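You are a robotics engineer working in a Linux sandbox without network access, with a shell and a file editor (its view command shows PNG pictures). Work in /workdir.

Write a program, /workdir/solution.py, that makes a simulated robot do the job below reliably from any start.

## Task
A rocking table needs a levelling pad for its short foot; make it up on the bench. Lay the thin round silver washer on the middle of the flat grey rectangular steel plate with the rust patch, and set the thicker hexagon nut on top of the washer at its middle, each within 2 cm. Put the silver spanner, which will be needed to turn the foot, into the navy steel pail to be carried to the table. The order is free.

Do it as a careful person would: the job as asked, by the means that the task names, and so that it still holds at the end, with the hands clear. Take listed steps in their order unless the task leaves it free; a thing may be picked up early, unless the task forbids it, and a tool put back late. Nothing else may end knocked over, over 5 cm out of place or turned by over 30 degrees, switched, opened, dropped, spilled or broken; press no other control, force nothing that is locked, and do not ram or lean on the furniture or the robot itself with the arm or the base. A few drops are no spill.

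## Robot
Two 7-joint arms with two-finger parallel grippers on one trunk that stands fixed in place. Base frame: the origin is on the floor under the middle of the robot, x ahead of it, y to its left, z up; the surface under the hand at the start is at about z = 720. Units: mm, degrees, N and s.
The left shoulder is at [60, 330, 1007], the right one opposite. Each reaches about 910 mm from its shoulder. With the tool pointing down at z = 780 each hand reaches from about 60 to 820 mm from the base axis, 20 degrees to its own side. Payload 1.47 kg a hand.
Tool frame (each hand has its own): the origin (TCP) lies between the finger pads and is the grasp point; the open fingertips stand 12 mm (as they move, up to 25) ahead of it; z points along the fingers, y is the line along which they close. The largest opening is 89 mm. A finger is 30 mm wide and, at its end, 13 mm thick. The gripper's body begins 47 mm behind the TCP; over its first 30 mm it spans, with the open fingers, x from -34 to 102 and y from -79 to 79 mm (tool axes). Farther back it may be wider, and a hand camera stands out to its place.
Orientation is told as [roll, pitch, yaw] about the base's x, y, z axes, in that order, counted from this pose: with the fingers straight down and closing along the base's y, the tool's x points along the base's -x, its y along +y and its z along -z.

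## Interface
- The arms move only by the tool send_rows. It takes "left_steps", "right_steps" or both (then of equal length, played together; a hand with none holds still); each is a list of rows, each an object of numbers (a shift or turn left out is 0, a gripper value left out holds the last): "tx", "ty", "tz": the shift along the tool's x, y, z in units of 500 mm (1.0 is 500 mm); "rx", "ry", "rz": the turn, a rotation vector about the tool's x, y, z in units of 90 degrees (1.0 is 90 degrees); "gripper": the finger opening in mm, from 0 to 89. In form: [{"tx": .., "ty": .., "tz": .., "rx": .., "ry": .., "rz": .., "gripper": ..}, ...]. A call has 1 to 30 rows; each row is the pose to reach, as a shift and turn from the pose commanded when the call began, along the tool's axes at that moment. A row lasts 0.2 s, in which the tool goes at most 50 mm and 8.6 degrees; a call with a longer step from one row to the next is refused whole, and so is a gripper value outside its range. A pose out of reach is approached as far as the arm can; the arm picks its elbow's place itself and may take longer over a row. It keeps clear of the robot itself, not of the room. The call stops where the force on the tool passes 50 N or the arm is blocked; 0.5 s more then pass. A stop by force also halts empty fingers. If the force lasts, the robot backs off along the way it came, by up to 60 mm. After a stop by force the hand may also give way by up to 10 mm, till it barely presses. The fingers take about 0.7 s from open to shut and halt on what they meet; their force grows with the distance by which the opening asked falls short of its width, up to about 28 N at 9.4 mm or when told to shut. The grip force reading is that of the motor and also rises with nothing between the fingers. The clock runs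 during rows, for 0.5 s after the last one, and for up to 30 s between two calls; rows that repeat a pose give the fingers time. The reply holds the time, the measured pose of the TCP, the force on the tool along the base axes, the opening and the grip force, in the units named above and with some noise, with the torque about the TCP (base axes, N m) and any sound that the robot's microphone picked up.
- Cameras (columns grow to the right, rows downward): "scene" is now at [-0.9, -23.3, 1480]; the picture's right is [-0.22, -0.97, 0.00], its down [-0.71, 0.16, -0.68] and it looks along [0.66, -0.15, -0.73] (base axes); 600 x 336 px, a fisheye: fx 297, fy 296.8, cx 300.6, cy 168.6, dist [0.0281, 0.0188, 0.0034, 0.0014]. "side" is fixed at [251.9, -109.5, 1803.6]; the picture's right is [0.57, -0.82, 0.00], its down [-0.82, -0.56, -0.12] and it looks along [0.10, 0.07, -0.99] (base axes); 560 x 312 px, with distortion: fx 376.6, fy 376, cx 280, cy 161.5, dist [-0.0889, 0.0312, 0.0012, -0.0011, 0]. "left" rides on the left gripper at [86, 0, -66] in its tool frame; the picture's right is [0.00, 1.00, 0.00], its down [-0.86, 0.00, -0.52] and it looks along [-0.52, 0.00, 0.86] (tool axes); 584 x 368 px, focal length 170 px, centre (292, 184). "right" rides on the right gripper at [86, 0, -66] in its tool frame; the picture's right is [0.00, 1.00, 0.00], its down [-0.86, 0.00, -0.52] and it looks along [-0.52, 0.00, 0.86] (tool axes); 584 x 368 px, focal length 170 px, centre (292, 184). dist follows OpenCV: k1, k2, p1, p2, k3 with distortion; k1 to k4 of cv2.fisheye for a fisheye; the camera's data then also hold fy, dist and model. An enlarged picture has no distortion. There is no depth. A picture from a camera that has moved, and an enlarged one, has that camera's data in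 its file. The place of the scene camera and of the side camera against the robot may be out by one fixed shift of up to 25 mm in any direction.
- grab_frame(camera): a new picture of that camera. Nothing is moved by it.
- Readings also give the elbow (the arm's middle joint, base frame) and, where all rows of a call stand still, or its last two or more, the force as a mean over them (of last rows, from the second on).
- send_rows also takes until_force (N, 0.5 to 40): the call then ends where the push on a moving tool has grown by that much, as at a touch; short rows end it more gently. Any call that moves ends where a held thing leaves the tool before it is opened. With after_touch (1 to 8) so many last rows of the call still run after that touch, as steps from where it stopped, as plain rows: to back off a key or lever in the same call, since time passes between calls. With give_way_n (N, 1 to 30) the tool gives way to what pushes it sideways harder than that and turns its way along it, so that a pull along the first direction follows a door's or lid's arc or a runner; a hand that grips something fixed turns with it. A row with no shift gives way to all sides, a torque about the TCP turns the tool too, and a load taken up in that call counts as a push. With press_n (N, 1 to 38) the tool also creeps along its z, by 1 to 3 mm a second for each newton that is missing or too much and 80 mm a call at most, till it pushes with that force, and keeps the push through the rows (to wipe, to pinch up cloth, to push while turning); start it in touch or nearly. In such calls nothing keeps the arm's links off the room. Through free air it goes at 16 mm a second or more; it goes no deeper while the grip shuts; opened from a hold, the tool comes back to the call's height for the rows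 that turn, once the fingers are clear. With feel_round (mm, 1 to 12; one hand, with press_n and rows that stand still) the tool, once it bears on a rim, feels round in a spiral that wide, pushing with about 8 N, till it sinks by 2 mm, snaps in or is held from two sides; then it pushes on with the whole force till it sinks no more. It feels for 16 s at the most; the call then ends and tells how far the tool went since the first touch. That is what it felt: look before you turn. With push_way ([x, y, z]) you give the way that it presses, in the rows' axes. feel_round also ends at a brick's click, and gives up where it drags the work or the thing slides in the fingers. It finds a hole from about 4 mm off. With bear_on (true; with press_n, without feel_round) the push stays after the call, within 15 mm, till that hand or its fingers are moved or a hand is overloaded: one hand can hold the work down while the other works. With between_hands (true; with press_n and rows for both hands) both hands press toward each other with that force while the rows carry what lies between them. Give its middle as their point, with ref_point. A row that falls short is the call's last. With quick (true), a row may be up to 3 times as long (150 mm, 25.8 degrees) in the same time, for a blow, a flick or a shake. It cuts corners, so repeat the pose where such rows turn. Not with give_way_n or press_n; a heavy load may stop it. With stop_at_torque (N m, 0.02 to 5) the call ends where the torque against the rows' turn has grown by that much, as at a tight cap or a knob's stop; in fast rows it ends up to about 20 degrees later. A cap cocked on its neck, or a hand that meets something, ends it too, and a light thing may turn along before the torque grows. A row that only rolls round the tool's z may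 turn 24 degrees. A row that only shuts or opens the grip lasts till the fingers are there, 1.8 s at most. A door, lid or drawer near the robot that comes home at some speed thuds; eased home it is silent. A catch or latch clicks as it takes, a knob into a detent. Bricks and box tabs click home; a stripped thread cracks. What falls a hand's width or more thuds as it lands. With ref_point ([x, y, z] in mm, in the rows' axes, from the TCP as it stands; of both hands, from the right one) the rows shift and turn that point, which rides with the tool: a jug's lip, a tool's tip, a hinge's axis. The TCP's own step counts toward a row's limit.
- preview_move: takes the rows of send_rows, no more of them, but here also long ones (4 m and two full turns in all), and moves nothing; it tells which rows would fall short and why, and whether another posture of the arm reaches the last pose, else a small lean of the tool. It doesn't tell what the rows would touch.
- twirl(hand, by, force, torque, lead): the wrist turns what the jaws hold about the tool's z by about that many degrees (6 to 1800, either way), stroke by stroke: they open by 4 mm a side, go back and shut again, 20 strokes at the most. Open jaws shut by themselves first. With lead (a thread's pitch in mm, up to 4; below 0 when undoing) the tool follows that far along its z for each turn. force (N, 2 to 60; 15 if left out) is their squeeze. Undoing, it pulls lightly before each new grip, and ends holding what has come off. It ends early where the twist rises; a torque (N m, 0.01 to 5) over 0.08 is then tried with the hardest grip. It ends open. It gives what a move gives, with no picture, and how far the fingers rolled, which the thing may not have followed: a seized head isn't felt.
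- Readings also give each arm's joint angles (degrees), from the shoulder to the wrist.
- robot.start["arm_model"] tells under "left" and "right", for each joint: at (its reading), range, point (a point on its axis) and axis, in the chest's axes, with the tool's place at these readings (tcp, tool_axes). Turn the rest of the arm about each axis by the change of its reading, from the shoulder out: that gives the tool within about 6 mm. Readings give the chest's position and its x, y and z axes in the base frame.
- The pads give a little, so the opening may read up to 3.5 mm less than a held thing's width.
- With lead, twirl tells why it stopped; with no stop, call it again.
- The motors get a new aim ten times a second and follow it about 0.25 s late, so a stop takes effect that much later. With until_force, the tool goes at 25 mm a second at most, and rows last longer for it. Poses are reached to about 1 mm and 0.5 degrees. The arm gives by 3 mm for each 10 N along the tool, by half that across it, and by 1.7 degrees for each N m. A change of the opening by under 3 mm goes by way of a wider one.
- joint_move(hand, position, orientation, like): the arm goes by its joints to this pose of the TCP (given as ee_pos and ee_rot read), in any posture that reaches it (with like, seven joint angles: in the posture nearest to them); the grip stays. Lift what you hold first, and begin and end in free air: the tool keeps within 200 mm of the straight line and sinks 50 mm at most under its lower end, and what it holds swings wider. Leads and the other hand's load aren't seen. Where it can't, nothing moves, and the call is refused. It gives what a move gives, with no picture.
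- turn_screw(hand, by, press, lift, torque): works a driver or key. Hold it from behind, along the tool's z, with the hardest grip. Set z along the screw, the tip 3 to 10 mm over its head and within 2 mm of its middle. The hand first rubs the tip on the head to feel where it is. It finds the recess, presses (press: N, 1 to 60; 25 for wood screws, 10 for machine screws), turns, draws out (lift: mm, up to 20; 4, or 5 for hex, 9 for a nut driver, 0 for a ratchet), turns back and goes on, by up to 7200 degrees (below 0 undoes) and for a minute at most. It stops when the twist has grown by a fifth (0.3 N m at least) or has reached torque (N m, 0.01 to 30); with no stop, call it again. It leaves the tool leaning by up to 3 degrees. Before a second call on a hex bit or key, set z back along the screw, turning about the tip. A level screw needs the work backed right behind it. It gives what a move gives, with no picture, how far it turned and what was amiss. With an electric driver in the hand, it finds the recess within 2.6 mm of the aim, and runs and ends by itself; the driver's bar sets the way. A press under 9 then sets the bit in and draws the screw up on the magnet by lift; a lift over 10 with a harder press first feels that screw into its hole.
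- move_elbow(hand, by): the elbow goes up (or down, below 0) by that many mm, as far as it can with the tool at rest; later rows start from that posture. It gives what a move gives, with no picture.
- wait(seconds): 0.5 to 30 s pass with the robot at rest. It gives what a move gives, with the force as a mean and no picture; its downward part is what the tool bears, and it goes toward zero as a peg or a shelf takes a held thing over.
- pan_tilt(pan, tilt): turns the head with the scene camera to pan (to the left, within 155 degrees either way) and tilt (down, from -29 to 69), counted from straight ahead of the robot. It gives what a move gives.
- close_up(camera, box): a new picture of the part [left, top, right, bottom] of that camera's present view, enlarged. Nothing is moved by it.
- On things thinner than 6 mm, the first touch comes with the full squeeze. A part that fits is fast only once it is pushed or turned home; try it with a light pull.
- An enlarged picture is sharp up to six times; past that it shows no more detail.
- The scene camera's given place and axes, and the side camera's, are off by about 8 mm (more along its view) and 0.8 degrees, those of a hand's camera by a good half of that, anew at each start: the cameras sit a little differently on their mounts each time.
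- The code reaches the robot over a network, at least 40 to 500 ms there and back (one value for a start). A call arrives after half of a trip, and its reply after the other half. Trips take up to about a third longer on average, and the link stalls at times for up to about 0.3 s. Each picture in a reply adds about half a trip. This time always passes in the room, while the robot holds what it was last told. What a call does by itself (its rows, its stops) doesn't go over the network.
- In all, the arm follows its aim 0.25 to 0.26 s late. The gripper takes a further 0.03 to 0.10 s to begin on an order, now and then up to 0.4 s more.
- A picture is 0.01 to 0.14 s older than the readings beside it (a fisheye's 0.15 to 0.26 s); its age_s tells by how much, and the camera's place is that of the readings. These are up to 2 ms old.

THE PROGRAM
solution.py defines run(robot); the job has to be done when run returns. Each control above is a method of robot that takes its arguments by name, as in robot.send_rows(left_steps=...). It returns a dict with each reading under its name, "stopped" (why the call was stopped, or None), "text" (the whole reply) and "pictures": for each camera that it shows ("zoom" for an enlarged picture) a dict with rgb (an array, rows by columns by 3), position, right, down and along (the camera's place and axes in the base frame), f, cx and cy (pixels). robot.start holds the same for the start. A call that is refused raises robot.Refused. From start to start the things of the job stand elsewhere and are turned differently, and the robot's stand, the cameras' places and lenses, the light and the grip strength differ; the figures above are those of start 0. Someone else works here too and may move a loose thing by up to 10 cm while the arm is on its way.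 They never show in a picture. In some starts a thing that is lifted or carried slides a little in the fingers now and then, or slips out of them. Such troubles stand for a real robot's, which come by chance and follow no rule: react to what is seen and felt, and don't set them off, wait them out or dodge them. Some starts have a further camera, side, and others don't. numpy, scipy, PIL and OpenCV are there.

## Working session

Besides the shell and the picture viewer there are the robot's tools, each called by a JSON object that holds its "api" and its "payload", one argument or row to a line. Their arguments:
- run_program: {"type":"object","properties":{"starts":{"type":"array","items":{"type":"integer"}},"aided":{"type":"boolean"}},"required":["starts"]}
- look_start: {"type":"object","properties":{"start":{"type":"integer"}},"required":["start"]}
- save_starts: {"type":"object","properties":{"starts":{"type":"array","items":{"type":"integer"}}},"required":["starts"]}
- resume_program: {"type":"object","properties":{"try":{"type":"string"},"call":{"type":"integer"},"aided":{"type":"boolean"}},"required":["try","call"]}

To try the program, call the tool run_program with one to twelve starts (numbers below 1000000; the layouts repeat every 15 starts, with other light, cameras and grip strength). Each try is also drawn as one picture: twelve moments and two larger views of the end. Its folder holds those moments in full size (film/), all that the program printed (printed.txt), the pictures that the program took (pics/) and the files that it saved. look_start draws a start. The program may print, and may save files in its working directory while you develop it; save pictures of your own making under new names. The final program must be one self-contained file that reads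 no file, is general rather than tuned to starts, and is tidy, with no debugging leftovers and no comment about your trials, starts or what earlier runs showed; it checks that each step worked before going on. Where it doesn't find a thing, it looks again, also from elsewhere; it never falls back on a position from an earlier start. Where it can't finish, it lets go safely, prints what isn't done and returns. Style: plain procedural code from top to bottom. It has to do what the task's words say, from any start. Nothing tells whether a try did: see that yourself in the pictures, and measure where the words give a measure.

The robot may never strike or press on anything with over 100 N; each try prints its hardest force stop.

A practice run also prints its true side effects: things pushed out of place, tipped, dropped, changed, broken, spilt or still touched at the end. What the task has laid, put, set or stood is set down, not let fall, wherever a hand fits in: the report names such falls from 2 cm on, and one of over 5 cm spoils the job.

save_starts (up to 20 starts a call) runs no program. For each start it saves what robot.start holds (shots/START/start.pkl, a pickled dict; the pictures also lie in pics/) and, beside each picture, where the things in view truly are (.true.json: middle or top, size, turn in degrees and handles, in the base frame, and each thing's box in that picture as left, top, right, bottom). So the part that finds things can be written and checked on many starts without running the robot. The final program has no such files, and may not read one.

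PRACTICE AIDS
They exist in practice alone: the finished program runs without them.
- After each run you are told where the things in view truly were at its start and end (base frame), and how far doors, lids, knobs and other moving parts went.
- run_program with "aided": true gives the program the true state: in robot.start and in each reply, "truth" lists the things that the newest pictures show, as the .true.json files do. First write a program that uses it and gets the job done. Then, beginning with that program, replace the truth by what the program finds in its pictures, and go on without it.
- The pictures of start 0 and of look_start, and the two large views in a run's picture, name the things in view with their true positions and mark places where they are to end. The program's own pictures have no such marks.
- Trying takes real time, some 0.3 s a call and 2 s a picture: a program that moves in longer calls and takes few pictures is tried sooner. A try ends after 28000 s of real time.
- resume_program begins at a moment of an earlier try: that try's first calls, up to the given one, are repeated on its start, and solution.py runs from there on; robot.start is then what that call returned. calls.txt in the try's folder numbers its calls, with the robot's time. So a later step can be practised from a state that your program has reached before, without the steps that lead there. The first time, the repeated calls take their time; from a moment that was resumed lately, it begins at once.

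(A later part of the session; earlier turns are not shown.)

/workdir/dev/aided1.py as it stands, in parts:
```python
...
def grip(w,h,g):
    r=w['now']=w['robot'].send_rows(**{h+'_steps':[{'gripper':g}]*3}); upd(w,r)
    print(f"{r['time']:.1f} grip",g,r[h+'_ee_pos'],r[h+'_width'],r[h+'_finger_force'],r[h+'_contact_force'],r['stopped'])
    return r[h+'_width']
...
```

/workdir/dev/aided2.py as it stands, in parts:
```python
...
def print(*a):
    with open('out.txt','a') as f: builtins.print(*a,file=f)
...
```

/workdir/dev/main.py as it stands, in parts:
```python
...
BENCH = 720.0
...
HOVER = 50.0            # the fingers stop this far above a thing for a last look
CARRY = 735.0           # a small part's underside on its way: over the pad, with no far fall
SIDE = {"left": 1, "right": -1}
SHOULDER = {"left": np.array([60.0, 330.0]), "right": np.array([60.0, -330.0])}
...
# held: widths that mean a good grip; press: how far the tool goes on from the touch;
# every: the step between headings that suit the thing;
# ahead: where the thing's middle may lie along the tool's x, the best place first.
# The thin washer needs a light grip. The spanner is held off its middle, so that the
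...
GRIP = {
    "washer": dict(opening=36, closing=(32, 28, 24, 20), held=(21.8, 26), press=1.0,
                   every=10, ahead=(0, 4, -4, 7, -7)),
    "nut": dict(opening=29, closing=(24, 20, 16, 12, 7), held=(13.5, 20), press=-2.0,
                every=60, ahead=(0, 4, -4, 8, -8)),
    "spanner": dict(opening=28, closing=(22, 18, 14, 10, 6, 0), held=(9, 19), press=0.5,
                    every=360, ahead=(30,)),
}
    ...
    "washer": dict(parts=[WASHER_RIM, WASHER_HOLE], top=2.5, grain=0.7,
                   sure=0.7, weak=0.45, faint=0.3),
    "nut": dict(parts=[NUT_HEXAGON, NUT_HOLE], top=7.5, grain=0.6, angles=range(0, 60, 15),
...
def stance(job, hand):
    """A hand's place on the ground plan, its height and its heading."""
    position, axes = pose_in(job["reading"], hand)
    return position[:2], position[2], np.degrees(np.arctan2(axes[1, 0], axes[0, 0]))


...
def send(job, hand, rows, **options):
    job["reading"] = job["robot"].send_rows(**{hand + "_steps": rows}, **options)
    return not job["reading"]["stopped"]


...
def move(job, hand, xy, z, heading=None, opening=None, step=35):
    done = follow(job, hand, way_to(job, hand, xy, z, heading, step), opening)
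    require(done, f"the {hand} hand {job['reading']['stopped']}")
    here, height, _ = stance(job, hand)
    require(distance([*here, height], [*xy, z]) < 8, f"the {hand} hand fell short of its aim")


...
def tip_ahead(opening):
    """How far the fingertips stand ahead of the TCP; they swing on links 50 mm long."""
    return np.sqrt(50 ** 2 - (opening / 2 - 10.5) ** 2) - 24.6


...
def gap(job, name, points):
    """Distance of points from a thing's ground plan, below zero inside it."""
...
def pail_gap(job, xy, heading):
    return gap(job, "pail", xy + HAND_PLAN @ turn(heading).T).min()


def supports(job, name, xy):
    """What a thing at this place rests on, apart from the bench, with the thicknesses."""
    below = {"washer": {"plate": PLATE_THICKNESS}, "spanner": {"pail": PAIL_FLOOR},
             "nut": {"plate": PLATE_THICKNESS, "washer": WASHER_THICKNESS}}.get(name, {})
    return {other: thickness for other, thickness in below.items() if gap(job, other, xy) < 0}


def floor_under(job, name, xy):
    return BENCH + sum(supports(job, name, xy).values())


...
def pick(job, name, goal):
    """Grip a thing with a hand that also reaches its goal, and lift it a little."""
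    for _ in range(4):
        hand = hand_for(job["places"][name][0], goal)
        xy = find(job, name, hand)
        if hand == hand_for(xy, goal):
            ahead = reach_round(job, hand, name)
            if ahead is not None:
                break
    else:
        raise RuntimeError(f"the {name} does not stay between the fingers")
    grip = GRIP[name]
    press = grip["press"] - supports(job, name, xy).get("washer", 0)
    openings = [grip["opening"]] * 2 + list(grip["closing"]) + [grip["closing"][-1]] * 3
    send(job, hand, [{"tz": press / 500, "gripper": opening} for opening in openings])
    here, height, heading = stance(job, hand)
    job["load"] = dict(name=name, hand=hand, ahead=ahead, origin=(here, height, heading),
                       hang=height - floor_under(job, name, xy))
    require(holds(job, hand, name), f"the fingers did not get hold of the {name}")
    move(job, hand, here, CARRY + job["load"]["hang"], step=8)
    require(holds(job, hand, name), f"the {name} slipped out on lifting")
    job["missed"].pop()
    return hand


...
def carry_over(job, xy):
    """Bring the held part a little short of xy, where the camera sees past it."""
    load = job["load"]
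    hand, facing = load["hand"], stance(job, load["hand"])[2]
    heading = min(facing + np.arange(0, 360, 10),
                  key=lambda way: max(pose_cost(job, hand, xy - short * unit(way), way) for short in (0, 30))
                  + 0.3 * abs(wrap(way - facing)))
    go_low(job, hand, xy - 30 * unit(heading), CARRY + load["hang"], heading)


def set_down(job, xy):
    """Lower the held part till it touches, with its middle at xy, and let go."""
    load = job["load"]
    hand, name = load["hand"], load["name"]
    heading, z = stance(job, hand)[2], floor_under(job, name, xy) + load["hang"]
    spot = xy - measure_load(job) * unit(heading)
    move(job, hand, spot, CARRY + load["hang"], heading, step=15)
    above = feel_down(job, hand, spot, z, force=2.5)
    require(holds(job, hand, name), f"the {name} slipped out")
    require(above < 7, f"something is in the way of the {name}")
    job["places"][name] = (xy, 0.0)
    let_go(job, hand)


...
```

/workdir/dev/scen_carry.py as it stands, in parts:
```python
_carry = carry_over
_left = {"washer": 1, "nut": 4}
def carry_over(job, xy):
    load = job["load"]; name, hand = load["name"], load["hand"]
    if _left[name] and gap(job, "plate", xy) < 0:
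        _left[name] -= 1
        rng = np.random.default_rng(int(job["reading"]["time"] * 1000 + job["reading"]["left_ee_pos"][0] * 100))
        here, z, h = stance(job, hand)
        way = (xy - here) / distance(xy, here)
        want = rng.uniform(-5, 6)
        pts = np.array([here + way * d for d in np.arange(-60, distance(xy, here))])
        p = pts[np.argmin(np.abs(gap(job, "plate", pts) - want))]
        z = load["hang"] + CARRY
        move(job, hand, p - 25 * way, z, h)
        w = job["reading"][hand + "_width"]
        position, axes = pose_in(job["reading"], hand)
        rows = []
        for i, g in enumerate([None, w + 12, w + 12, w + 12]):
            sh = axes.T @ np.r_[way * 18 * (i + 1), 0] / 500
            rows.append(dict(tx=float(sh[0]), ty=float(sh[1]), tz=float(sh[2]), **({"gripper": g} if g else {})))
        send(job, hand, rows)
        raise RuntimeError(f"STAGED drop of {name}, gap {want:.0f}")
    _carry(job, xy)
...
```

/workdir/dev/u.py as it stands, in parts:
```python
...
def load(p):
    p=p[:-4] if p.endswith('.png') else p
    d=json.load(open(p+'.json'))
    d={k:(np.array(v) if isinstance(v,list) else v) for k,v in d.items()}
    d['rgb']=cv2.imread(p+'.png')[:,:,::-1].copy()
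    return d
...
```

```bash
cd /workdir; python3 dev/q6.py 'runs/013_*' 'runs/017_*' | grep -v "gaps {'pail': -"| cut -c1-150 | grep -E "start(2|14) "; python3 dev/tr.py runs/018_start5 107 175 | cut -c1-170 | grep pic | head -30;  python3 dev/tr.py runs/018_start9 141 200 | cut -c1-170 | grep pic | head -20; python3 dev/tr.py runs/018_start13 147 240 | cut -c1-170 | grep -E "reach_round|stack<put|set_down"
```

```text
013_start2 SLIP t=104 right at [ 296. -257.  920.] from [ 295. -255.  794.] ['move', 'rise']
017_start14 MOVED washer [324. 124.]->[445.  72.] d=132 turn 0 gaps {'pail': 133, 'plate': -12, 'nut': 166}
017_start14 MOVED nut [271.  47.]->[436.  58.] d=166 turn 3 gaps {'pail': 123, 'plate': -4, 'washer': 20}
64 119.5 pic 080 look<track<seen_from_above  [plate 0.92 @[466.2  83. ] 161 true [466.  84. 722.] -19]
65 119.5 pic 081 look<part_to_stack<work  [nut hole 0.04 @[466.7  70.9] 0 true [306. 116. 724.] -172]
66 119.5 pic 082 look<part_to_stack<work  [washer 0.02 @[474.7  79.2] 0 true [446. 129. 726.] 17]
68 123.0 pic 085 look<track<seen_from_above  [washer 0.02 @[463.   86.1] 0 true [446. 129. 726.] 17]
69 123.0 pic 086 find<pick<stack 
70 123.0 pic 087 look<likely_places<find  [washer 0.54 @[445.5 129.6] 0 true [446. 129. 726.] 17]
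72 125.9 pic 089 look<track<seen_from_above  [washer 0.64 @[446.4 128.9] 0 true [446. 129. 726.] 17]
74 128.0 pic 091 find<pick<stack 
75 128.0 pic 092 look<likely_places<search  [washer 0.75 @[445.4 128.9] 0 true [446. 129. 726.] 17]
76 128.0 pic 094 look<likely_places<search  [washer 0.44 @[309.6 -85.4] 0 true [446. 129. 726.] 17]
77 128.0 pic 095 look<likely_places<search  [washer 0.32 @[305.7 115.4] 0 true [446. 129. 726.] 17]
79 133.9 pic 097 look<track<seen_from_above  [washer 0.65 @[446.7 129.5] 0 true [446. 129. 726.] 17]
81 136.0 pic 099 find<pick<stack 
82 136.0 pic 100 look<likely_places<search  [washer 0.77 @[445.5 128.9] 0 true [446. 129. 726.] 17]
84 138.3 pic 102 find<pick<stack 
86 140.1 pic 105 find<pick<stack 
88 142.0 pic 107 find<pick<stack 
89 142.0 pic 108 look<likely_places<search  [washer 0.77 @[445.7 128.9] 0 true [446. 129. 726.] 17]
90 142.0 pic 109 look<likely_places<search  [washer 0.45 @[310.2 -85.4] 0 true [446. 129. 726.] 17]
91 142.0 pic 110 look<likely_places<search  [washer 0.33 @[306.3 115.3] 0 true [446. 129. 726.] 17]
93 146.2 pic 113 find<pick<stack 
95 148.0 pic 115 find<pick<stack 
96 148.0 pic 116 look<likely_places<search  [washer 0.43 @[309.9 -85.4] 0 true [446. 129. 726.] 17]
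97 148.0 pic 117 look<likely_places<search  [washer 0.29 @[ 397.8 -208.7] 0 true [446. 129. 726.] 17]
98 148.0 pic 118 look<likely_places<search  [washer 0.28 @[ 397.7 -208.6] 0 true [446. 129. 726.] 17]
101 157.4 pic 122 find<pick<stack 
102 157.4 pic 123 look<likely_places<search  [washer 0.47 @[311.1 -79.5] 0 true [446. 129. 726.] 17]
103 157.4 pic 124 look<likely_places<search  [washer 0.29 @[307.1 118.8] 0 true [446. 129. 726.] 17]
104 157.4 pic 125 look<likely_places<search  [washer 0.30 @[307.5 119.7] 0 true [446. 129. 726.] 17]
106 163.5 pic 128 look<track<seen_from_above  [washer 0.41 @[314.  -80.6] 0 true [446. 129. 726.] 17]
111 153.1 pic 132 look<track<seen_from_above  [plate 0.90 @[530.3 105.3] 65 true [530. 105. 722.] -115]
112 153.1 pic 133 look<part_to_stack<work  [nut hole 0.15 @[510.1 127.5] 0 true [345.  59. 724.] 111]
113 153.1 pic 134 look<part_to_stack<work  [washer 0.03 @[526.2  97.7] 0 true [477.  82. 725.] -73]
115 155.3 pic 136 look<track<seen_from_above  [washer 0.03 @[526.2  97.8] 0 true [477.  82. 725.] -73]
116 155.3 pic 137 find<pick<stack 
117 155.3 pic 138 look<likely_places<find  [washer 0.64 @[477.2  82.5] 0 true [477.  82. 725.] -73]
119 157.2 pic 140 look<track<seen_from_above  [washer 0.67 @[477.4  82.8] 0 true [477.  82. 725.] -73]
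121 159.1 pic 143 find<pick<stack 
122 159.1 pic 144 look<likely_places<search  [washer 0.67 @[477.3  82.5] 0 true [477.  82. 725.] -73]
123 159.1 pic 145 look<likely_places<search  [washer 0.56 @[491.9 -41.6] 0 true [477.  82. 725.] -73]
124 159.1 pic 146 look<likely_places<search  [washer 0.38 @[345.6  57.9] 0 true [477.  82. 725.] -73]
126 164.2 pic 148 look<track<seen_from_above  [washer 0.69 @[477.6  82.8] 0 true [477.  82. 725.] -73]
129 170.3 pic 152 look<track<seen_from_above  [washer 0.38 @[493.2 -39.4] 0 true [477.  82. 725.] -73]
132 176.3 pic 155 find<pick<stack 
133 176.3 pic 156 look<likely_places<search  [washer 0.67 @[477.1  82.4] 0 true [477.  82. 725.] -73]
134 176.3 pic 158 look<likely_places<search  [washer 0.55 @[491.3 -41.9] 0 true [477.  82. 725.] -73]
135 176.3 pic 159 look<likely_places<search  [washer 0.56 @[492.  -41.8] 0 true [477.  82. 725.] -73]
137 179.4 pic 161 find<pick<stack 
139 180.6 pic 163 find<pick<stack 
140 180.6 pic 164 look<likely_places<search  [washer 0.56 @[491.2 -41.9] 0 true [477.  82. 725.] -73]
83 147.4 l [426 206 758] [  0   0 150] w 35.1 f 0.1 F [ 0  1 -1] stack<put_in_place<work 
98 166.0 l [368 196 797] [   0    0 -170] w 36.2 f 0.0 F [ 0  0 -1] move<go_low<reach_round 
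99 166.0 pic 121 look<track<reach_round  [washer 0.62 @[374.7 197.7] 0 true [374. 198. 725.] -104]
100 169.0 l [367 198 755] [   0    0 -170] w 36.2 f 0.0 F [ 0 -1 -1] feel_down<reach_round<pick 
101 170.8 l [368 198 750] [   0    0 -170] w 36.2 f 0.0 F [-1  0  0] feel_down<reach_round<pick stopped in row 5 (left hand): the force on the tool changed by as much
102 170.8 pic 124 look<between_fingers<reach_round  [held washer 0.55 @[374.8 197.7] 10 true [374. 198. 724.] -104]
103 174.8 l [368 197 751] [   0    0 -170] w 21.1 f 4.2 F [-2  2  6] stack<put_in_place<work 
114 191.6 l [366 192 792] [   0    0 -170] w 36.3 f 0.0 F [ 0  0 -1] move<go_low<reach_round 
115 191.6 pic 140 look<track<reach_round  [washer 0.65 @[372.6 196.2] 0 true [372. 196. 724.] -106]
116 194.4 l [366 196 757] [   0    0 -170] w 36.3 f 0.0 F [-1  1  0] feel_down<reach_round<pick 
117 196.5 l [366 195 749] [   0    0 -170] w 36.3 f 0.0 F [ 0 -2  0] feel_down<reach_round<pick stopped in row 6 (left hand): the force on the tool changed by as much
118 196.5 pic 143 look<between_fingers<reach_round  [held washer 0.58 @[372.6 196.3] 10 true [372. 196. 724.] -106]
119 200.3 l [366 196 750] [   0    0 -170] w 21.2 f 2.5 F [0 2 6] stack<put_in_place<work 
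130 218.5 l [367 197 796] [   0    0 -170] w 36.2 f 0.0 F [-1  0  0] move<go_low<reach_round 
131 218.5 pic 158 look<track<reach_round  [washer 0.66 @[372.3 196.5] 0 true [372. 196. 724.] -107]
132 221.6 l [366 196 755] [   0    0 -170] w 36.2 f 0.1 F [ 1  0 -1] feel_down<reach_round<pick 
133 223.6 l [366 196 749] [   0    0 -170] w 36.2 f 0.1 F [0 0 0] feel_down<reach_round<pick stopped in row 6 (left hand): the force on the tool changed by as much
134 223.6 pic 161 look<between_fingers<reach_round  [held washer 0.60 @[372.1 196.5] 10 true [372. 196. 724.] -107]
135 227.0 l [365 194 748] [   0    0 -170] w 24.0 f 12.4 F [0 0 0] stack<put_in_place<work 
140 231.9 l [409 202 764] [   0    0 -170] w 24.0 f 12.1 F [0 1 0] move<set_down<stack 
141 234.6 l [412 202 753] [   0    0 -170] w 18.8 f 0.0 F [-1  0  3] feel_down<set_down<stack stopped in row 10 (left hand): the force on the tool changed by as muc
```

```bash
cd /workdir; sed -n 55,60p runs/018_start2/calls.txt | cut -c1-250; cat dev/main.py > solution.py; cat >> solution.py <<'E'

def run(robot):
    job = dict(robot=robot, reading=robot.start, places={}, load=None, missed=[], mounts={hand: np.zeros(6) for hand in SIDE})
    def show(tag):
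        r = job["reading"]
        print(tag, np.round(r["left_ee_pos"]), r["left_width"], np.round(r["left_contact_force"]), [(t["name"][-6:], t["centre"], t["tilt"]) for t in r["truth"] if t["name"] in ("washer", "steel hanger plate")], r.get("stopped"))
    show("start")
    here, z, h = stance(job, "left")
    way = np.array([41, -58]) / np.hypot(41, 58)
    move(job, "left", here + 16 * way, z, h); show("moved")
    send(job, "left", [{"gripper": 36}] * 2); show("opened")
    for k in range(1, 7):
        move(job, "left", here + (16 + 9 * k) * way, z, h); show("step")
E
```

```text
55 103.9 s send_rows
56 105.3 s send_rows
57 106.5 s send_rows
58 108.1 s send_rows
59 109.7 s send_rows
60 111.3 s send_rows
```

{"api": "resume_program", "payload": {
  "try": "018_start2",
  "call": 57,
  "aided": true
}}

```text
start 2: the program ran to its end; ended at 113 s after 8 calls; force stops 0; side effects: clamp washer doesn't lie flat; picture: runs/019_start2/film.png
truly, at the start (base frame, mm): washer middle [401.0, 227.0, 721.0], turned 73.0 degrees; steel hanger plate middle [479.0, 123.0, 722.0], turned 176.0 degrees; nut middle [368.0, 63.0, 724.0], turned 15.0 degrees; spanner middle [328.0, -261.0, 724.0], turned -11.0 degrees; navy steel pail middle [433.0, -81.0, 795.0], turned -165.0 degrees; chrome heat shield middle [625.0, 235.0, 728.0], turned -76.0 degrees
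truly, at the end (base frame, mm): washer middle [446.0, 165.0, 725.0], turned 74.0 degrees; steel hanger plate middle [479.0, 123.0, 722.0], turned 176.0 degrees; nut middle [368.0, 63.0, 724.0], turned 15.0 degrees; spanner middle [328.0, -261.0, 724.0], turned -11.0 degrees; navy steel pail middle [433.0, -81.0, 795.0], turned -165.0 degrees; exhaust paint lid middle [625.0, 105.0, 722.0], turned -90.0 degrees; chrome heat shield middle [625.0, 235.0, 728.0], turned -76.0 degrees; copper exhaust gasket middle [700.0, 50.0, 722.0], turned -90.0 degrees; bolt middle [750.0, 110.0, 729.0], turned -93.0 degrees; steel parts tray middle [760.0, 245.0, 734.0], turned -88.0 degrees; bolt middle [790.0, 120.0, 729.0], turned -103.0 degrees; open exhaust paint tin middle [885.0, 150.0, 755.0], turned -90.0 degrees; maroon rag middle [859.0, -76.0, 736.0]; white spirit bottle middle [880.0, 270.0, 841.0], turned -80.0 degrees
start [439. 178. 758.] 24.3 [-1.  0. -0.] [('washer', [437.0, 179.0, 735.0], 0), (' plate', [479.0, 123.0, 722.0], 0)] None
moved [447. 167. 758.] 24.3 [ 1.  1. -0.] [('washer', [446.0, 167.0, 733.0], 0), (' plate', [479.0, 123.0, 722.0], 0)] None
opened [447. 166. 758.] 35.9 [ 0. -0. -0.] [('washer', [446.0, 165.0, 725.0], 17), (' plate', [479.0, 123.0, 722.0], 0)] None
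step [453. 157. 759.] 35.9 [0. 0. 0.] [('washer', [446.0, 165.0, 725.0], 17), (' plate', [479.0, 123.0, 722.0], 0)] None
step [458. 151. 760.] 35.9 [-0. -0. -0.] [('washer', [446.0, 165.0, 725.0], 17), (' plate', [479.0, 123.0, 722.0], 0)] None
step [464. 144. 758.] 35.9 [-0.  1.  1.] [('washer', [446.0, 165.0, 725.0], 17), (' plate', [479.0, 123.0, 722.0], 0)] None
step [469. 135. 760.] 35.9 [ 1. -0. -0.] [('washer', [446.0, 165.0, 725.0], 17), (' plate', [479.0, 123.0, 722.0], 0)] None
step [474. 128. 759.] 35.9 [-0. -0. -0.] [('washer', [446.0, 165.0, 725.0], 17), (' plate', [479.0, 123.0, 722.0], 0)] None
step [480. 123. 757.] 35.9 [-0.  1.  0.] [('washer', [446.0, 165.0, 725.0], 17), (' plate', [479.0, 123.0, 722.0], 0)] None
```

```bash
cd /workdir; python3 - <<'E'
s=open('dev/main.py').read()
def rep(a,b,n=1):
    global s
    assert s.count(a)==n,(s.count(a),a)
    s=s.replace(a,b)
rep("CARRY = 735.0           # a small part's underside on its way: over the pad, with no far fall\n","")
rep('''# every: the step between headings that suit the thing;
''','''# lift: how far over the bench it is carried off; every: the step between headings that suit it;
''')
rep('''press=1.0,
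                   every=10''','''press=1.0,
                   lift=30, every=10''')
rep('''press=-2.0,
                every=60''','''press=-2.0,
                lift=18, every=60''')
rep('''press=0.5,
                    every=360''','''press=0.5,
                    lift=25, every=360''')
rep('''    press = grip["press"] - supports(job, name, xy).get("washer", 0)
''','''    floor = floor_under(job, name, xy)
    press = grip["press"] - supports(job, name, xy).get("washer", 0)
    if stance(job, hand)[1] > floor + tip_ahead(grip["opening"]) + 3:
        press = max(press, 0)
''')
rep('''    job["load"] = dict(name=name, hand=hand, ahead=ahead, origin=(here, height, heading),
                       hang=height - floor_under(job, name, xy))
''','''    job["load"] = dict(name=name, hand=hand, ahead=ahead, origin=(here, height, heading),
                       hang=height - floor)
''')
rep('''    move(job, hand, here, CARRY + job["load"]["hang"], step=8)\n''','''    move(job, hand, here, BENCH + grip["lift"] + height - floor, step=8)\n''')
rep('''    hand, facing = load["hand"], stance(job, load["hand"])[2]
''','''    hand = load["hand"]
    _, height, facing = stance(job, hand)
''')
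rep('''CARRY + load["hang"], heading)
''','''height, heading)
''')
rep('''    move(job, hand, spot, CARRY + load["hang"], heading, step=15)''','''    move(job, hand, spot, z + 11, heading, step=15)''')
rep("sure=0.7, weak=0.45, faint=0.3","sure=0.58, weak=0.45, faint=0.3")
open('dev/main.py','w').write(s)
s=open('dev/scen_carry.py').read()
rep('        z = load["hang"] + CARRY\n','')
rep('"washer": 1, "nut": 4','"washer": 2, "nut": 3')
rep('if _left[name] and gap(job, "plate", xy) < 0:','if _left[name] and gap(job, "plate", xy) < 0 and pail_gap(job, xy, stance(job, hand)[2]) > 25:')
open('dev/scen_carry.py','w').write(s)
E
cat dev/main.py dev/scen_carry.py dev/debug_tail.py > solution.py
```

```text
(no output)
```

{"api": "run_program", "payload": {
  "starts": [0,1,2,3,5,6,8,9,13,14],
  "aided": true
}}

```text
start 0: the program ran to its end; ended at 792 s after 533 calls; force stops 0; side effects: clamp nut tipped; picture: runs/020_start0/film.png
truly, at the start (base frame, mm): washer middle [351.0, 204.0, 721.0], turned 10.0 degrees; steel hanger plate middle [388.0, 15.0, 722.0], turned -35.0 degrees; nut middle [278.0, 15.0, 724.0], turned 176.0 degrees; spanner middle [302.0, -127.0, 724.0], turned 8.0 degrees; navy steel pail middle [620.0, -181.0, 795.0], turned -7.0 degrees
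truly, at the end (base frame, mm): washer middle [387.0, 13.0, 726.0], turned -1.0 degrees; steel hanger plate middle [388.0, 14.0, 722.0], turned -35.0 degrees; nut middle [316.0, 11.0, 728.0], turned 107.0 degrees; spanner middle [302.0, -127.0, 724.0], turned 8.0 degrees; navy steel pail middle [620.0, -181.0, 795.0], turned -7.0 degrees
At 93 s: STAGED drop of washer, gap 0.
At 156 s: the washer does not stay between the fingers.
At 218 s: the washer does not stay between the fingers.
At 278 s: the washer does not stay between the fingers.
At 336 s: the washer does not stay between the fingers.
At 360 s: the fingers did not get hold of the washer.
At 390 s: STAGED drop of washer, gap 4.
At 418 s: the fingers did not get hold of the washer.
At 476 s: STAGED drop of nut, gap -2.
At 786 s: the nut is nowhere to be seen.
stacked False

start 1: the program ran to its end; ended at 398 s after 280 calls; force stops 0; side effects: none; picture: runs/020_start1/film.png
truly, at the start (base frame, mm): washer middle [399.0, 180.0, 721.0], turned -7.0 degrees; steel hanger plate middle [475.0, 127.0, 722.0], turned -118.0 degrees; nut middle [339.0, -17.0, 724.0], turned 22.0 degrees; spanner middle [385.0, -204.0, 724.0], turned -79.0 degrees; navy steel pail middle [659.0, -185.0, 795.0], turned -72.0 degrees
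truly, at the end (base frame, mm): washer middle [474.0, 127.0, 726.0], turned -1.0 degrees; steel hanger plate middle [475.0, 127.0, 722.0], turned -118.0 degrees; nut middle [473.0, 126.0, 732.0], turned 179.0 degrees; spanner middle [385.0, -204.0, 724.0], turned -79.0 degrees; navy steel pail middle [659.0, -185.0, 795.0], turned -72.0 degrees
At 134 s: the left hand stopped in row 4 (left hand): the held thing left the tool; the commanded pose is now the measured one.
At 161 s: the left hand stopped in row 4 (left hand): the held thing left the tool; the commanded pose is now the measured one.
At 192 s: STAGED drop of washer, gap 2.
At 223 s: STAGED drop of washer, gap -3.
At 282 s: STAGED drop of nut, gap 2.
At 314 s: STAGED drop of nut, gap 5.
At 347 s: STAGED drop of nut, gap 6.
The washer is 1 mm off the plate's middle, the nut 1 mm off the washer's.
stacked True

start 2: the program ran to its end; ended at 330 s after 218 calls; force stops 0; side effects: clamp nut tipped; picture: runs/020_start2/film.png
truly, at the start (base frame, mm): washer middle [401.0, 227.0, 721.0], turned 73.0 degrees; steel hanger plate middle [479.0, 123.0, 722.0], turned 176.0 degrees; nut middle [368.0, 63.0, 724.0], turned 15.0 degrees; spanner middle [328.0, -261.0, 724.0], turned -11.0 degrees; navy steel pail middle [433.0, -81.0, 795.0], turned -165.0 degrees; chrome heat shield middle [625.0, 235.0, 728.0], turned -76.0 degrees
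truly, at the end (base frame, mm): washer middle [480.0, 124.0, 726.0], turned 79.0 degrees; steel hanger plate middle [481.0, 125.0, 722.0], turned 175.0 degrees; nut middle [479.0, 123.0, 732.0], turned -153.0 degrees; spanner middle [328.0, -261.0, 724.0], turned -11.0 degrees; navy steel pail middle [433.0, -81.0, 795.0], turned -165.0 degrees; chrome heat shield middle [625.0, 235.0, 728.0], turned -76.0 degrees
At 48 s: the left hand fell short of its aim.
At 105 s: STAGED drop of washer, gap -4.
At 138 s: STAGED drop of washer, gap -3.
At 204 s: STAGED drop of nut, gap 2.
At 242 s: STAGED drop of nut, gap 5.
At 276 s: STAGED drop of nut, gap 1.
The washer is 1 mm off the plate's middle, the nut 1 mm off the washer's.
stacked True

start 3: the program ran to its end; ended at 892 s after 576 calls; force stops 0; side effects: clamp nut tipped; picture: runs/020_start3/film.png
truly, at the start (base frame, mm): washer middle [370.0, 352.0, 721.0], turned -54.0 degrees; steel hanger plate middle [437.0, 166.0, 722.0], turned -70.0 degrees; nut middle [322.0, 180.0, 724.0], turned -14.0 degrees; spanner middle [268.0, -28.0, 724.0], turned 137.0 degrees; navy steel pail middle [467.0, -165.0, 795.0], turned 2.0 degrees; chrome heat shield middle [625.0, 285.0, 728.0], turned -76.0 degrees
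truly, at the end (base frame, mm): washer middle [441.0, 166.0, 726.0], turned -95.0 degrees; steel hanger plate middle [439.0, 167.0, 722.0], turned -71.0 degrees; nut middle [379.0, 181.0, 728.0], turned 169.0 degrees; spanner middle [268.0, -28.0, 724.0], turned 137.0 degrees; navy steel pail middle [467.0, -165.0, 795.0], turned 2.0 degrees; chrome heat shield middle [625.0, 285.0, 728.0], turned -76.0 degrees
At 118 s: STAGED drop of washer, gap 0.
At 183 s: the washer does not stay between the fingers.
At 242 s: the washer does not stay between the fingers.
At 300 s: the fingers did not get hold of the washer.
At 326 s: the fingers did not get hold of the washer.
At 355 s: STAGED drop of washer, gap 2.
At 384 s: the fingers did not get hold of the washer.
At 445 s: STAGED drop of nut, gap 3.
At 479 s: STAGED drop of nut, gap 3.
At 513 s: STAGED drop of nut, gap 5.
At 886 s: the nut is nowhere to be seen.
stacked False

start 5: the program ran to its end; ended at 632 s after 397 calls; force stops 0; side effects: none; picture: runs/020_start5/film.png
truly, at the start (base frame, mm): washer middle [412.0, 233.0, 721.0], turned 16.0 degrees; steel hanger plate middle [466.0, 84.0, 722.0], turned -19.0 degrees; nut middle [306.0, 116.0, 724.0], turned -172.0 degrees; spanner middle [355.0, -145.0, 724.0], turned -56.0 degrees; navy steel pail middle [602.0, -156.0, 795.0], turned -20.0 degrees
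truly, at the end (base frame, mm): washer middle [467.0, 87.0, 726.0], turned 62.0 degrees; steel hanger plate middle [466.0, 84.0, 722.0], turned -19.0 degrees; nut middle [466.0, 87.0, 732.0], turned -173.0 degrees; spanner middle [355.0, -145.0, 724.0], turned -56.0 degrees; navy steel pail middle [602.0, -156.0, 795.0], turned -20.0 degrees
At 114 s: the left hand stopped in row 5 (left hand): the held thing left the tool; the commanded pose is now the measured one.
At 146 s: STAGED drop of washer, gap -1.
At 216 s: the washer does not stay between the fingers.
At 288 s: the washer slipped out on lifting.
At 357 s: the washer does not stay between the fingers.
At 395 s: the fingers did not get hold of the washer.
At 450 s: the fingers did not get hold of the washer.
At 485 s: the washer slipped out.
At 518 s: STAGED drop of nut, gap 3.
At 551 s: STAGED drop of nut, gap 5.
At 584 s: STAGED drop of nut, gap -2.
The washer is 4 mm off the plate's middle, the nut 1 mm off the washer's.
stacked True

start 6: the program ran to its end; ended at 320 s after 219 calls; force stops 0; side effects: none; picture: runs/020_start6/film.png
truly, at the start (base frame, mm): washer middle [356.0, 198.0, 721.0], turned 72.0 degrees; steel hanger plate middle [410.0, 126.0, 722.0], turned 6.0 degrees; nut middle [306.0, 32.0, 724.0], turned 53.0 degrees; spanner middle [305.0, -196.0, 724.0], turned 178.0 degrees; navy steel pail middle [602.0, -133.0, 795.0], turned -145.0 degrees
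truly, at the end (base frame, mm): washer middle [410.0, 125.0, 726.0], turned 81.0 degrees; steel hanger plate middle [411.0, 126.0, 722.0], turned 6.0 degrees; nut middle [412.0, 123.0, 732.0], turned 70.0 degrees; spanner middle [305.0, -196.0, 724.0], turned 178.0 degrees; navy steel pail middle [602.0, -133.0, 795.0], turned -145.0 degrees; chrome heat shield middle [625.0, 285.0, 728.0], turned -76.0 degrees
At 108 s: STAGED drop of washer, gap 1.
At 141 s: STAGED drop of washer, gap -4.
At 202 s: STAGED drop of nut, gap 5.
At 237 s: STAGED drop of nut, gap 4.
At 273 s: STAGED drop of nut, gap -4.
The washer is 2 mm off the plate's middle, the nut 3 mm off the washer's.
stacked True

start 8: the program ran to its end; ended at 333 s after 260 calls; force stops 0; side effects: none; picture: runs/020_start8/film.png
truly, at the start (base frame, mm): washer middle [397.0, 240.0, 721.0], turned -24.0 degrees; steel hanger plate middle [471.0, 35.0, 722.0], turned 50.0 degrees; nut middle [258.0, 90.0, 724.0], turned 105.0 degrees; spanner middle [296.0, -140.0, 724.0], turned 150.0 degrees; navy steel pail middle [644.0, -184.0, 795.0], turned -84.0 degrees
truly, at the end (base frame, mm): washer middle [470.0, 33.0, 726.0], turned -47.0 degrees; steel hanger plate middle [471.0, 35.0, 722.0], turned 50.0 degrees; nut middle [471.0, 33.0, 732.0], turned 110.0 degrees; spanner middle [296.0, -140.0, 724.0], turned 150.0 degrees; navy steel pail middle [644.0, -184.0, 795.0], turned -84.0 degrees; chrome heat shield middle [625.0, 235.0, 728.0], turned -76.0 degrees
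At 119 s: STAGED drop of washer, gap 2.
At 149 s: STAGED drop of washer, gap 1.
At 205 s: STAGED drop of nut, gap 6.
At 236 s: STAGED drop of nut, gap -2.
At 266 s: STAGED drop of nut, gap -4.
The washer is 2 mm off the plate's middle, the nut 1 mm off the washer's.
stacked True

start 9: the program ran to its end; ended at 518 s after 395 calls; force stops 0; side effects: clamp nut tipped; picture: runs/020_start9/film.png
truly, at the start (base frame, mm): washer middle [376.0, 130.0, 721.0], turned -64.0 degrees; steel hanger plate middle [530.0, 105.0, 722.0], turned -115.0 degrees; nut middle [345.0, 59.0, 724.0], turned 111.0 degrees; spanner middle [418.0, -26.0, 724.0], turned 169.0 degrees; navy steel pail middle [694.0, -97.0, 795.0], turned -91.0 degrees; chrome heat shield middle [675.0, 235.0, 728.0], turned -76.0 degrees
truly, at the end (base frame, mm): washer middle [533.0, 106.0, 726.0], turned -72.0 degrees; steel hanger plate middle [530.0, 105.0, 722.0], turned -115.0 degrees; nut middle [482.0, 105.0, 728.0], turned 134.0 degrees; spanner middle [418.0, -26.0, 724.0], turned 169.0 degrees; navy steel pail middle [694.0, -97.0, 795.0], turned -91.0 degrees
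At 117 s: STAGED drop of washer, gap 6.
At 145 s: STAGED drop of washer, gap 3.
At 177 s: the washer slipped out.
At 206 s: STAGED drop of nut, gap 5.
At 513 s: the nut is nowhere to be seen.
stacked False

start 13: the program ran to its end; ended at 572 s after 381 calls; force stops 0; side effects: clamp nut tipped; picture: runs/020_start13/film.png
truly, at the start (base frame, mm): washer middle [326.0, 254.0, 721.0], turned -126.0 degrees; steel hanger plate middle [415.0, 203.0, 722.0], turned 101.0 degrees; nut middle [263.0, 72.0, 724.0], turned 10.0 degrees; spanner middle [325.0, -40.0, 724.0], turned 108.0 degrees; navy steel pail middle [623.0, -205.0, 795.0], turned -7.0 degrees
truly, at the end (base frame, mm): washer middle [416.0, 201.0, 726.0], turned -128.0 degrees; steel hanger plate middle [415.0, 203.0, 722.0], turned 102.0 degrees; nut middle [369.0, 173.0, 728.0], turned 102.0 degrees; spanner middle [325.0, -40.0, 724.0], turned 108.0 degrees; navy steel pail middle [623.0, -205.0, 795.0], turned -7.0 degrees; chrome heat shield middle [625.0, 235.0, 728.0], turned -76.0 degrees
At 119 s: STAGED drop of washer, gap 5.
At 150 s: STAGED drop of washer, gap -1.
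At 216 s: STAGED drop of nut, gap 1.
At 566 s: the nut is nowhere to be seen.
stacked False

start 14: the program ran to its end; ended at 201 s after 147 calls; force stops 0; side effects: none; picture: runs/020_start14/film.png
truly, at the start (base frame, mm): washer middle [324.0, 125.0, 721.0], turned -83.0 degrees; steel hanger plate middle [468.0, 63.0, 722.0], turned 85.0 degrees; nut middle [271.0, 47.0, 724.0], turned -64.0 degrees; spanner middle [291.0, -168.0, 724.0], turned 137.0 degrees; navy steel pail middle [521.0, -148.0, 795.0], turned -43.0 degrees
truly, at the end (base frame, mm): washer middle [467.0, 62.0, 726.0], turned -80.0 degrees; steel hanger plate middle [468.0, 63.0, 722.0], turned 85.0 degrees; nut middle [468.0, 61.0, 732.0], turned -34.0 degrees; spanner middle [291.0, -168.0, 724.0], turned 137.0 degrees; navy steel pail middle [521.0, -148.0, 795.0], turned -43.0 degrees; chrome heat shield middle [625.0, 235.0, 728.0], turned -76.0 degrees
At 103 s: STAGED drop of washer, gap 4.
At 132 s: STAGED drop of washer, gap -4.
The washer is 1 mm off the plate's middle, the nut 1 mm off the washer's.
stacked True
```

```bash
cd /workdir; python3 dev/tr.py runs/020_start2 25 60 | cut -c1-170 | grep -v pic; python3 dev/tr.py runs/020_start0 105 160 | cut -c1-170 | grep -E "reach_round|stack<put|set_down|above  "; python3 dev/tr.py runs/020_start3 130 185 | cut -c1-170 | grep -E "reach_round|stack<put|set_down|above  "
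```

```text
10 26.3 r [ 388 -186 1001] [  0   0 -30] w 88.6 f 0.0 F [0 0 0] move<fly<measure_mount 
11 27.9 r [ 399 -150  999] [0 0 0] w 88.6 f 0.1 F [ 0  0 -1] move<fly<measure_mount 
13 31.4 r [ 380 -220  950] [  0   0 -80] w 88.6 f 0.0 F [0 0 0] move<fly<measure_mount 
15 35.0 r [ 400 -100  961] [   0    0 -170] w 88.6 f 0.1 F [ 1 -1  0] move<fly<measure_mount 
17 39.1 r [ 479 -132 1048] [   0    0 -180] w 88.6 f 0.1 F [0 0 0] move<fly<search 
20 41.9 r [ 395 -105 1013] [   0    0 -146] w 35.8 f 0.0 F [0 0 0] move<fly<seen_from_above 
22 44.9 r [ 323 -380 1017] [  0  -1 169] w 35.8 f 0.1 F [-1 -1  0] move<park<fly 
23 48.3 l [ 473  130 1045] [   0    0 -180] w 88.7 f 0.0 F [1 0 0] move<fly<search 
24 51.0 l [ 324  383 1018] [   0    0 -170] w 88.7 f 0.0 F [0 0 0] move<park<back_off 
25 53.6 l [ 481  127 1047] [  -1    0 -180] w 88.7 f 0.1 F [0 0 0] move<fly<search 
64 105.3 pic 080 look<track<seen_from_above  [plate 0.86 @[387.8  15.3] 145 true [388.  15. 722.] -35]
68 108.2 pic 084 look<track<seen_from_above  [washer 0.04 @[403.5  34.3] 0 true [375.  70. 725.] 7]
74 111.0 pic 091 look<track<seen_from_above  [washer 0.69 @[374.4  70.4] 0 true [375.  70. 725.] 7]
75 114.3 l [377  76 794] [ 0  0 60] w 36.0 f 0.1 F [0 0 0] move<go_low<reach_round 
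76 114.3 pic 093 look<track<reach_round  [washer 0.36 @[377.8  73.4] 0 true [375.  70. 725.] 7]
79 119.9 pic 097 look<track<seen_from_above  [washer 0.70 @[374.5  71. ] 0 true [375.  70. 725.] 7]
80 123.2 l [377  77 795] [ 0  0 60] w 36.0 f 0.1 F [-1  0  0] move<go_low<reach_round 
81 123.2 pic 099 look<track<reach_round  [washer 0.37 @[376.8  72.9] 0 true [375.  70. 725.] 7]
82 125.8 l [381  79 755] [ 0  0 60] w 36.0 f 0.0 F [ 0  0 -1] feel_down<reach_round<pick 
83 128.1 l [381  79 744] [ 0  0 60] w 36.0 f 0.0 F [0 0 0] feel_down<reach_round<pick stopped in row 8 (left hand): the force on the tool changed by as much
84 128.1 pic 103 look<between_fingers<reach_round  [held washer 0.38 @[376.9  74.1] -120 true [375.  70. 725.] 7]
87 134.0 pic 106 look<track<seen_from_above  [washer 0.70 @[374.6  71.1] 0 true [375.  70. 725.] 7]
88 137.4 l [378  77 795] [ 0  0 60] w 36.0 f 0.0 F [0 1 0] move<go_low<reach_round 
89 137.4 pic 109 look<track<reach_round  [washer 0.36 @[377.5  73.4] 0 true [375.  70. 725.] 7]
90 140.0 l [381  80 755] [ 0  0 60] w 36.0 f 0.0 F [0 0 0] feel_down<reach_round<pick 
91 142.2 l [381  80 745] [ 0  0 60] w 36.0 f 0.1 F [0 0 0] feel_down<reach_round<pick stopped in row 8 (left hand): the force on the tool changed by as much
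92 142.2 pic 112 look<between_fingers<reach_round  [held washer 0.39 @[376.9  73.6] -120 true [375.  70. 725.] 7]
95 148.1 pic 116 look<track<seen_from_above  [washer 0.71 @[374.5  70.3] 0 true [375.  70. 725.] 7]
96 151.4 l [378  77 794] [ 0  0 60] w 36.0 f 0.0 F [1 0 0] move<go_low<reach_round 
97 151.4 pic 118 look<track<reach_round  [washer 0.37 @[376.7  72.9] 0 true [375.  70. 725.] 7]
98 154.0 l [382  78 755] [ 0  0 60] w 36.0 f 0.0 F [0 0 0] feel_down<reach_round<pick 
99 156.4 l [380  79 744] [ 0  0 60] w 36.0 f 0.0 F [0 0 0] feel_down<reach_round<pick stopped in row 9 (left hand): the force on the tool changed by as much
100 156.4 pic 122 look<between_fingers<reach_round  [held washer 0.38 @[376.9  73.9] -120 true [375.  70. 725.] 7]
80 131.5 pic 099 look<track<seen_from_above  [washer 0.02 @[436.8 170.1] 0 true [394. 216. 725.] -51]
86 135.6 pic 105 look<track<seen_from_above  [washer 0.69 @[393.3 215.3] 0 true [394. 216. 725.] -51]
87 138.2 l [390 221 793] [  0   0 130] w 35.8 f 0.1 F [ 0 -1  0] move<go_low<reach_round 
88 138.2 pic 107 look<track<reach_round  [washer 0.43 @[392.5 216. ] 0 true [394. 216. 725.] -51]
89 141.1 l [388 222 756] [  0   0 130] w 35.8 f 0.2 F [0 0 0] feel_down<reach_round<pick 
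90 143.6 l [388 221 745] [  0   0 130] w 35.8 f 0.1 F [0 0 2] feel_down<reach_round<pick stopped in row 8 (left hand): the force on the tool changed by as much
91 143.6 pic 111 look<between_fingers<reach_round  [held washer 0.38 @[392. 217.] -50 true [394. 216. 725.] -51]
94 148.8 pic 115 look<track<seen_from_above  [washer 0.69 @[393.4 214.9] 0 true [394. 216. 725.] -51]
95 151.6 l [390 220 795] [  0   0 130] w 35.8 f 0.1 F [1 0 1] move<go_low<reach_round 
96 151.6 pic 117 look<track<reach_round  [washer 0.43 @[392.5 216.1] 0 true [394. 216. 725.] -51]
97 154.5 l [386 222 756] [  0   0 130] w 35.8 f 0.1 F [1 0 0] feel_down<reach_round<pick 
98 156.9 l [387 222 744] [  0   0 130] w 35.8 f 0.1 F [0 0 1] feel_down<reach_round<pick stopped in row 8 (left hand): the force on the tool changed by as much
99 156.9 pic 121 look<between_fingers<reach_round  [held washer 0.37 @[390.3 219.5] -50 true [394. 216. 725.] -51]
102 162.1 pic 124 look<track<seen_from_above  [washer 0.70 @[393.3 215.3] 0 true [394. 216. 725.] -51]
103 164.9 l [389 220 795] [  0   0 130] w 35.8 f 0.0 F [ 1  0 -2] move<go_low<reach_round 
104 164.9 pic 126 look<track<reach_round  [washer 0.48 @[392.8 216. ] 0 true [394. 216. 725.] -51]
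105 167.9 l [388 221 755] [  0   0 130] w 35.8 f 0.0 F [-1  1 -1] feel_down<reach_round<pick 
106 170.3 l [387 223 745] [  0   0 130] w 35.8 f 0.5 F [0 1 0] feel_down<reach_round<pick stopped in row 8 (left hand): the force on the tool changed by as much
107 170.3 pic 130 look<between_fingers<reach_round  [held washer 0.37 @[390.4 219.4] -50 true [394. 216. 725.] -51]
110 175.6 pic 133 look<track<seen_from_above  [washer 0.70 @[393.5 215.3] 0 true [394. 216. 725.] -51]
111 178.2 l [388 222 794] [  0   0 130] w 35.8 f 0.1 F [1 0 0] move<go_low<reach_round 
112 178.2 pic 136 look<track<reach_round  [washer 0.51 @[392.5 216. ] 0 true [394. 216. 725.] -51]
113 181.1 l [388 220 756] [  0   0 130] w 35.8 f 0.0 F [0 0 1] feel_down<reach_round<pick 
114 183.3 l [388 220 747] [  0   0 130] w 35.8 f 0.0 F [0 0 0] feel_down<reach_round<pick stopped in row 7 (left hand): the force on the tool changed by as much
115 183.3 pic 139 look<between_fingers<reach_round  [held washer 0.38 @[390.4 219.2] -50 true [394. 216. 725.] -51]
```

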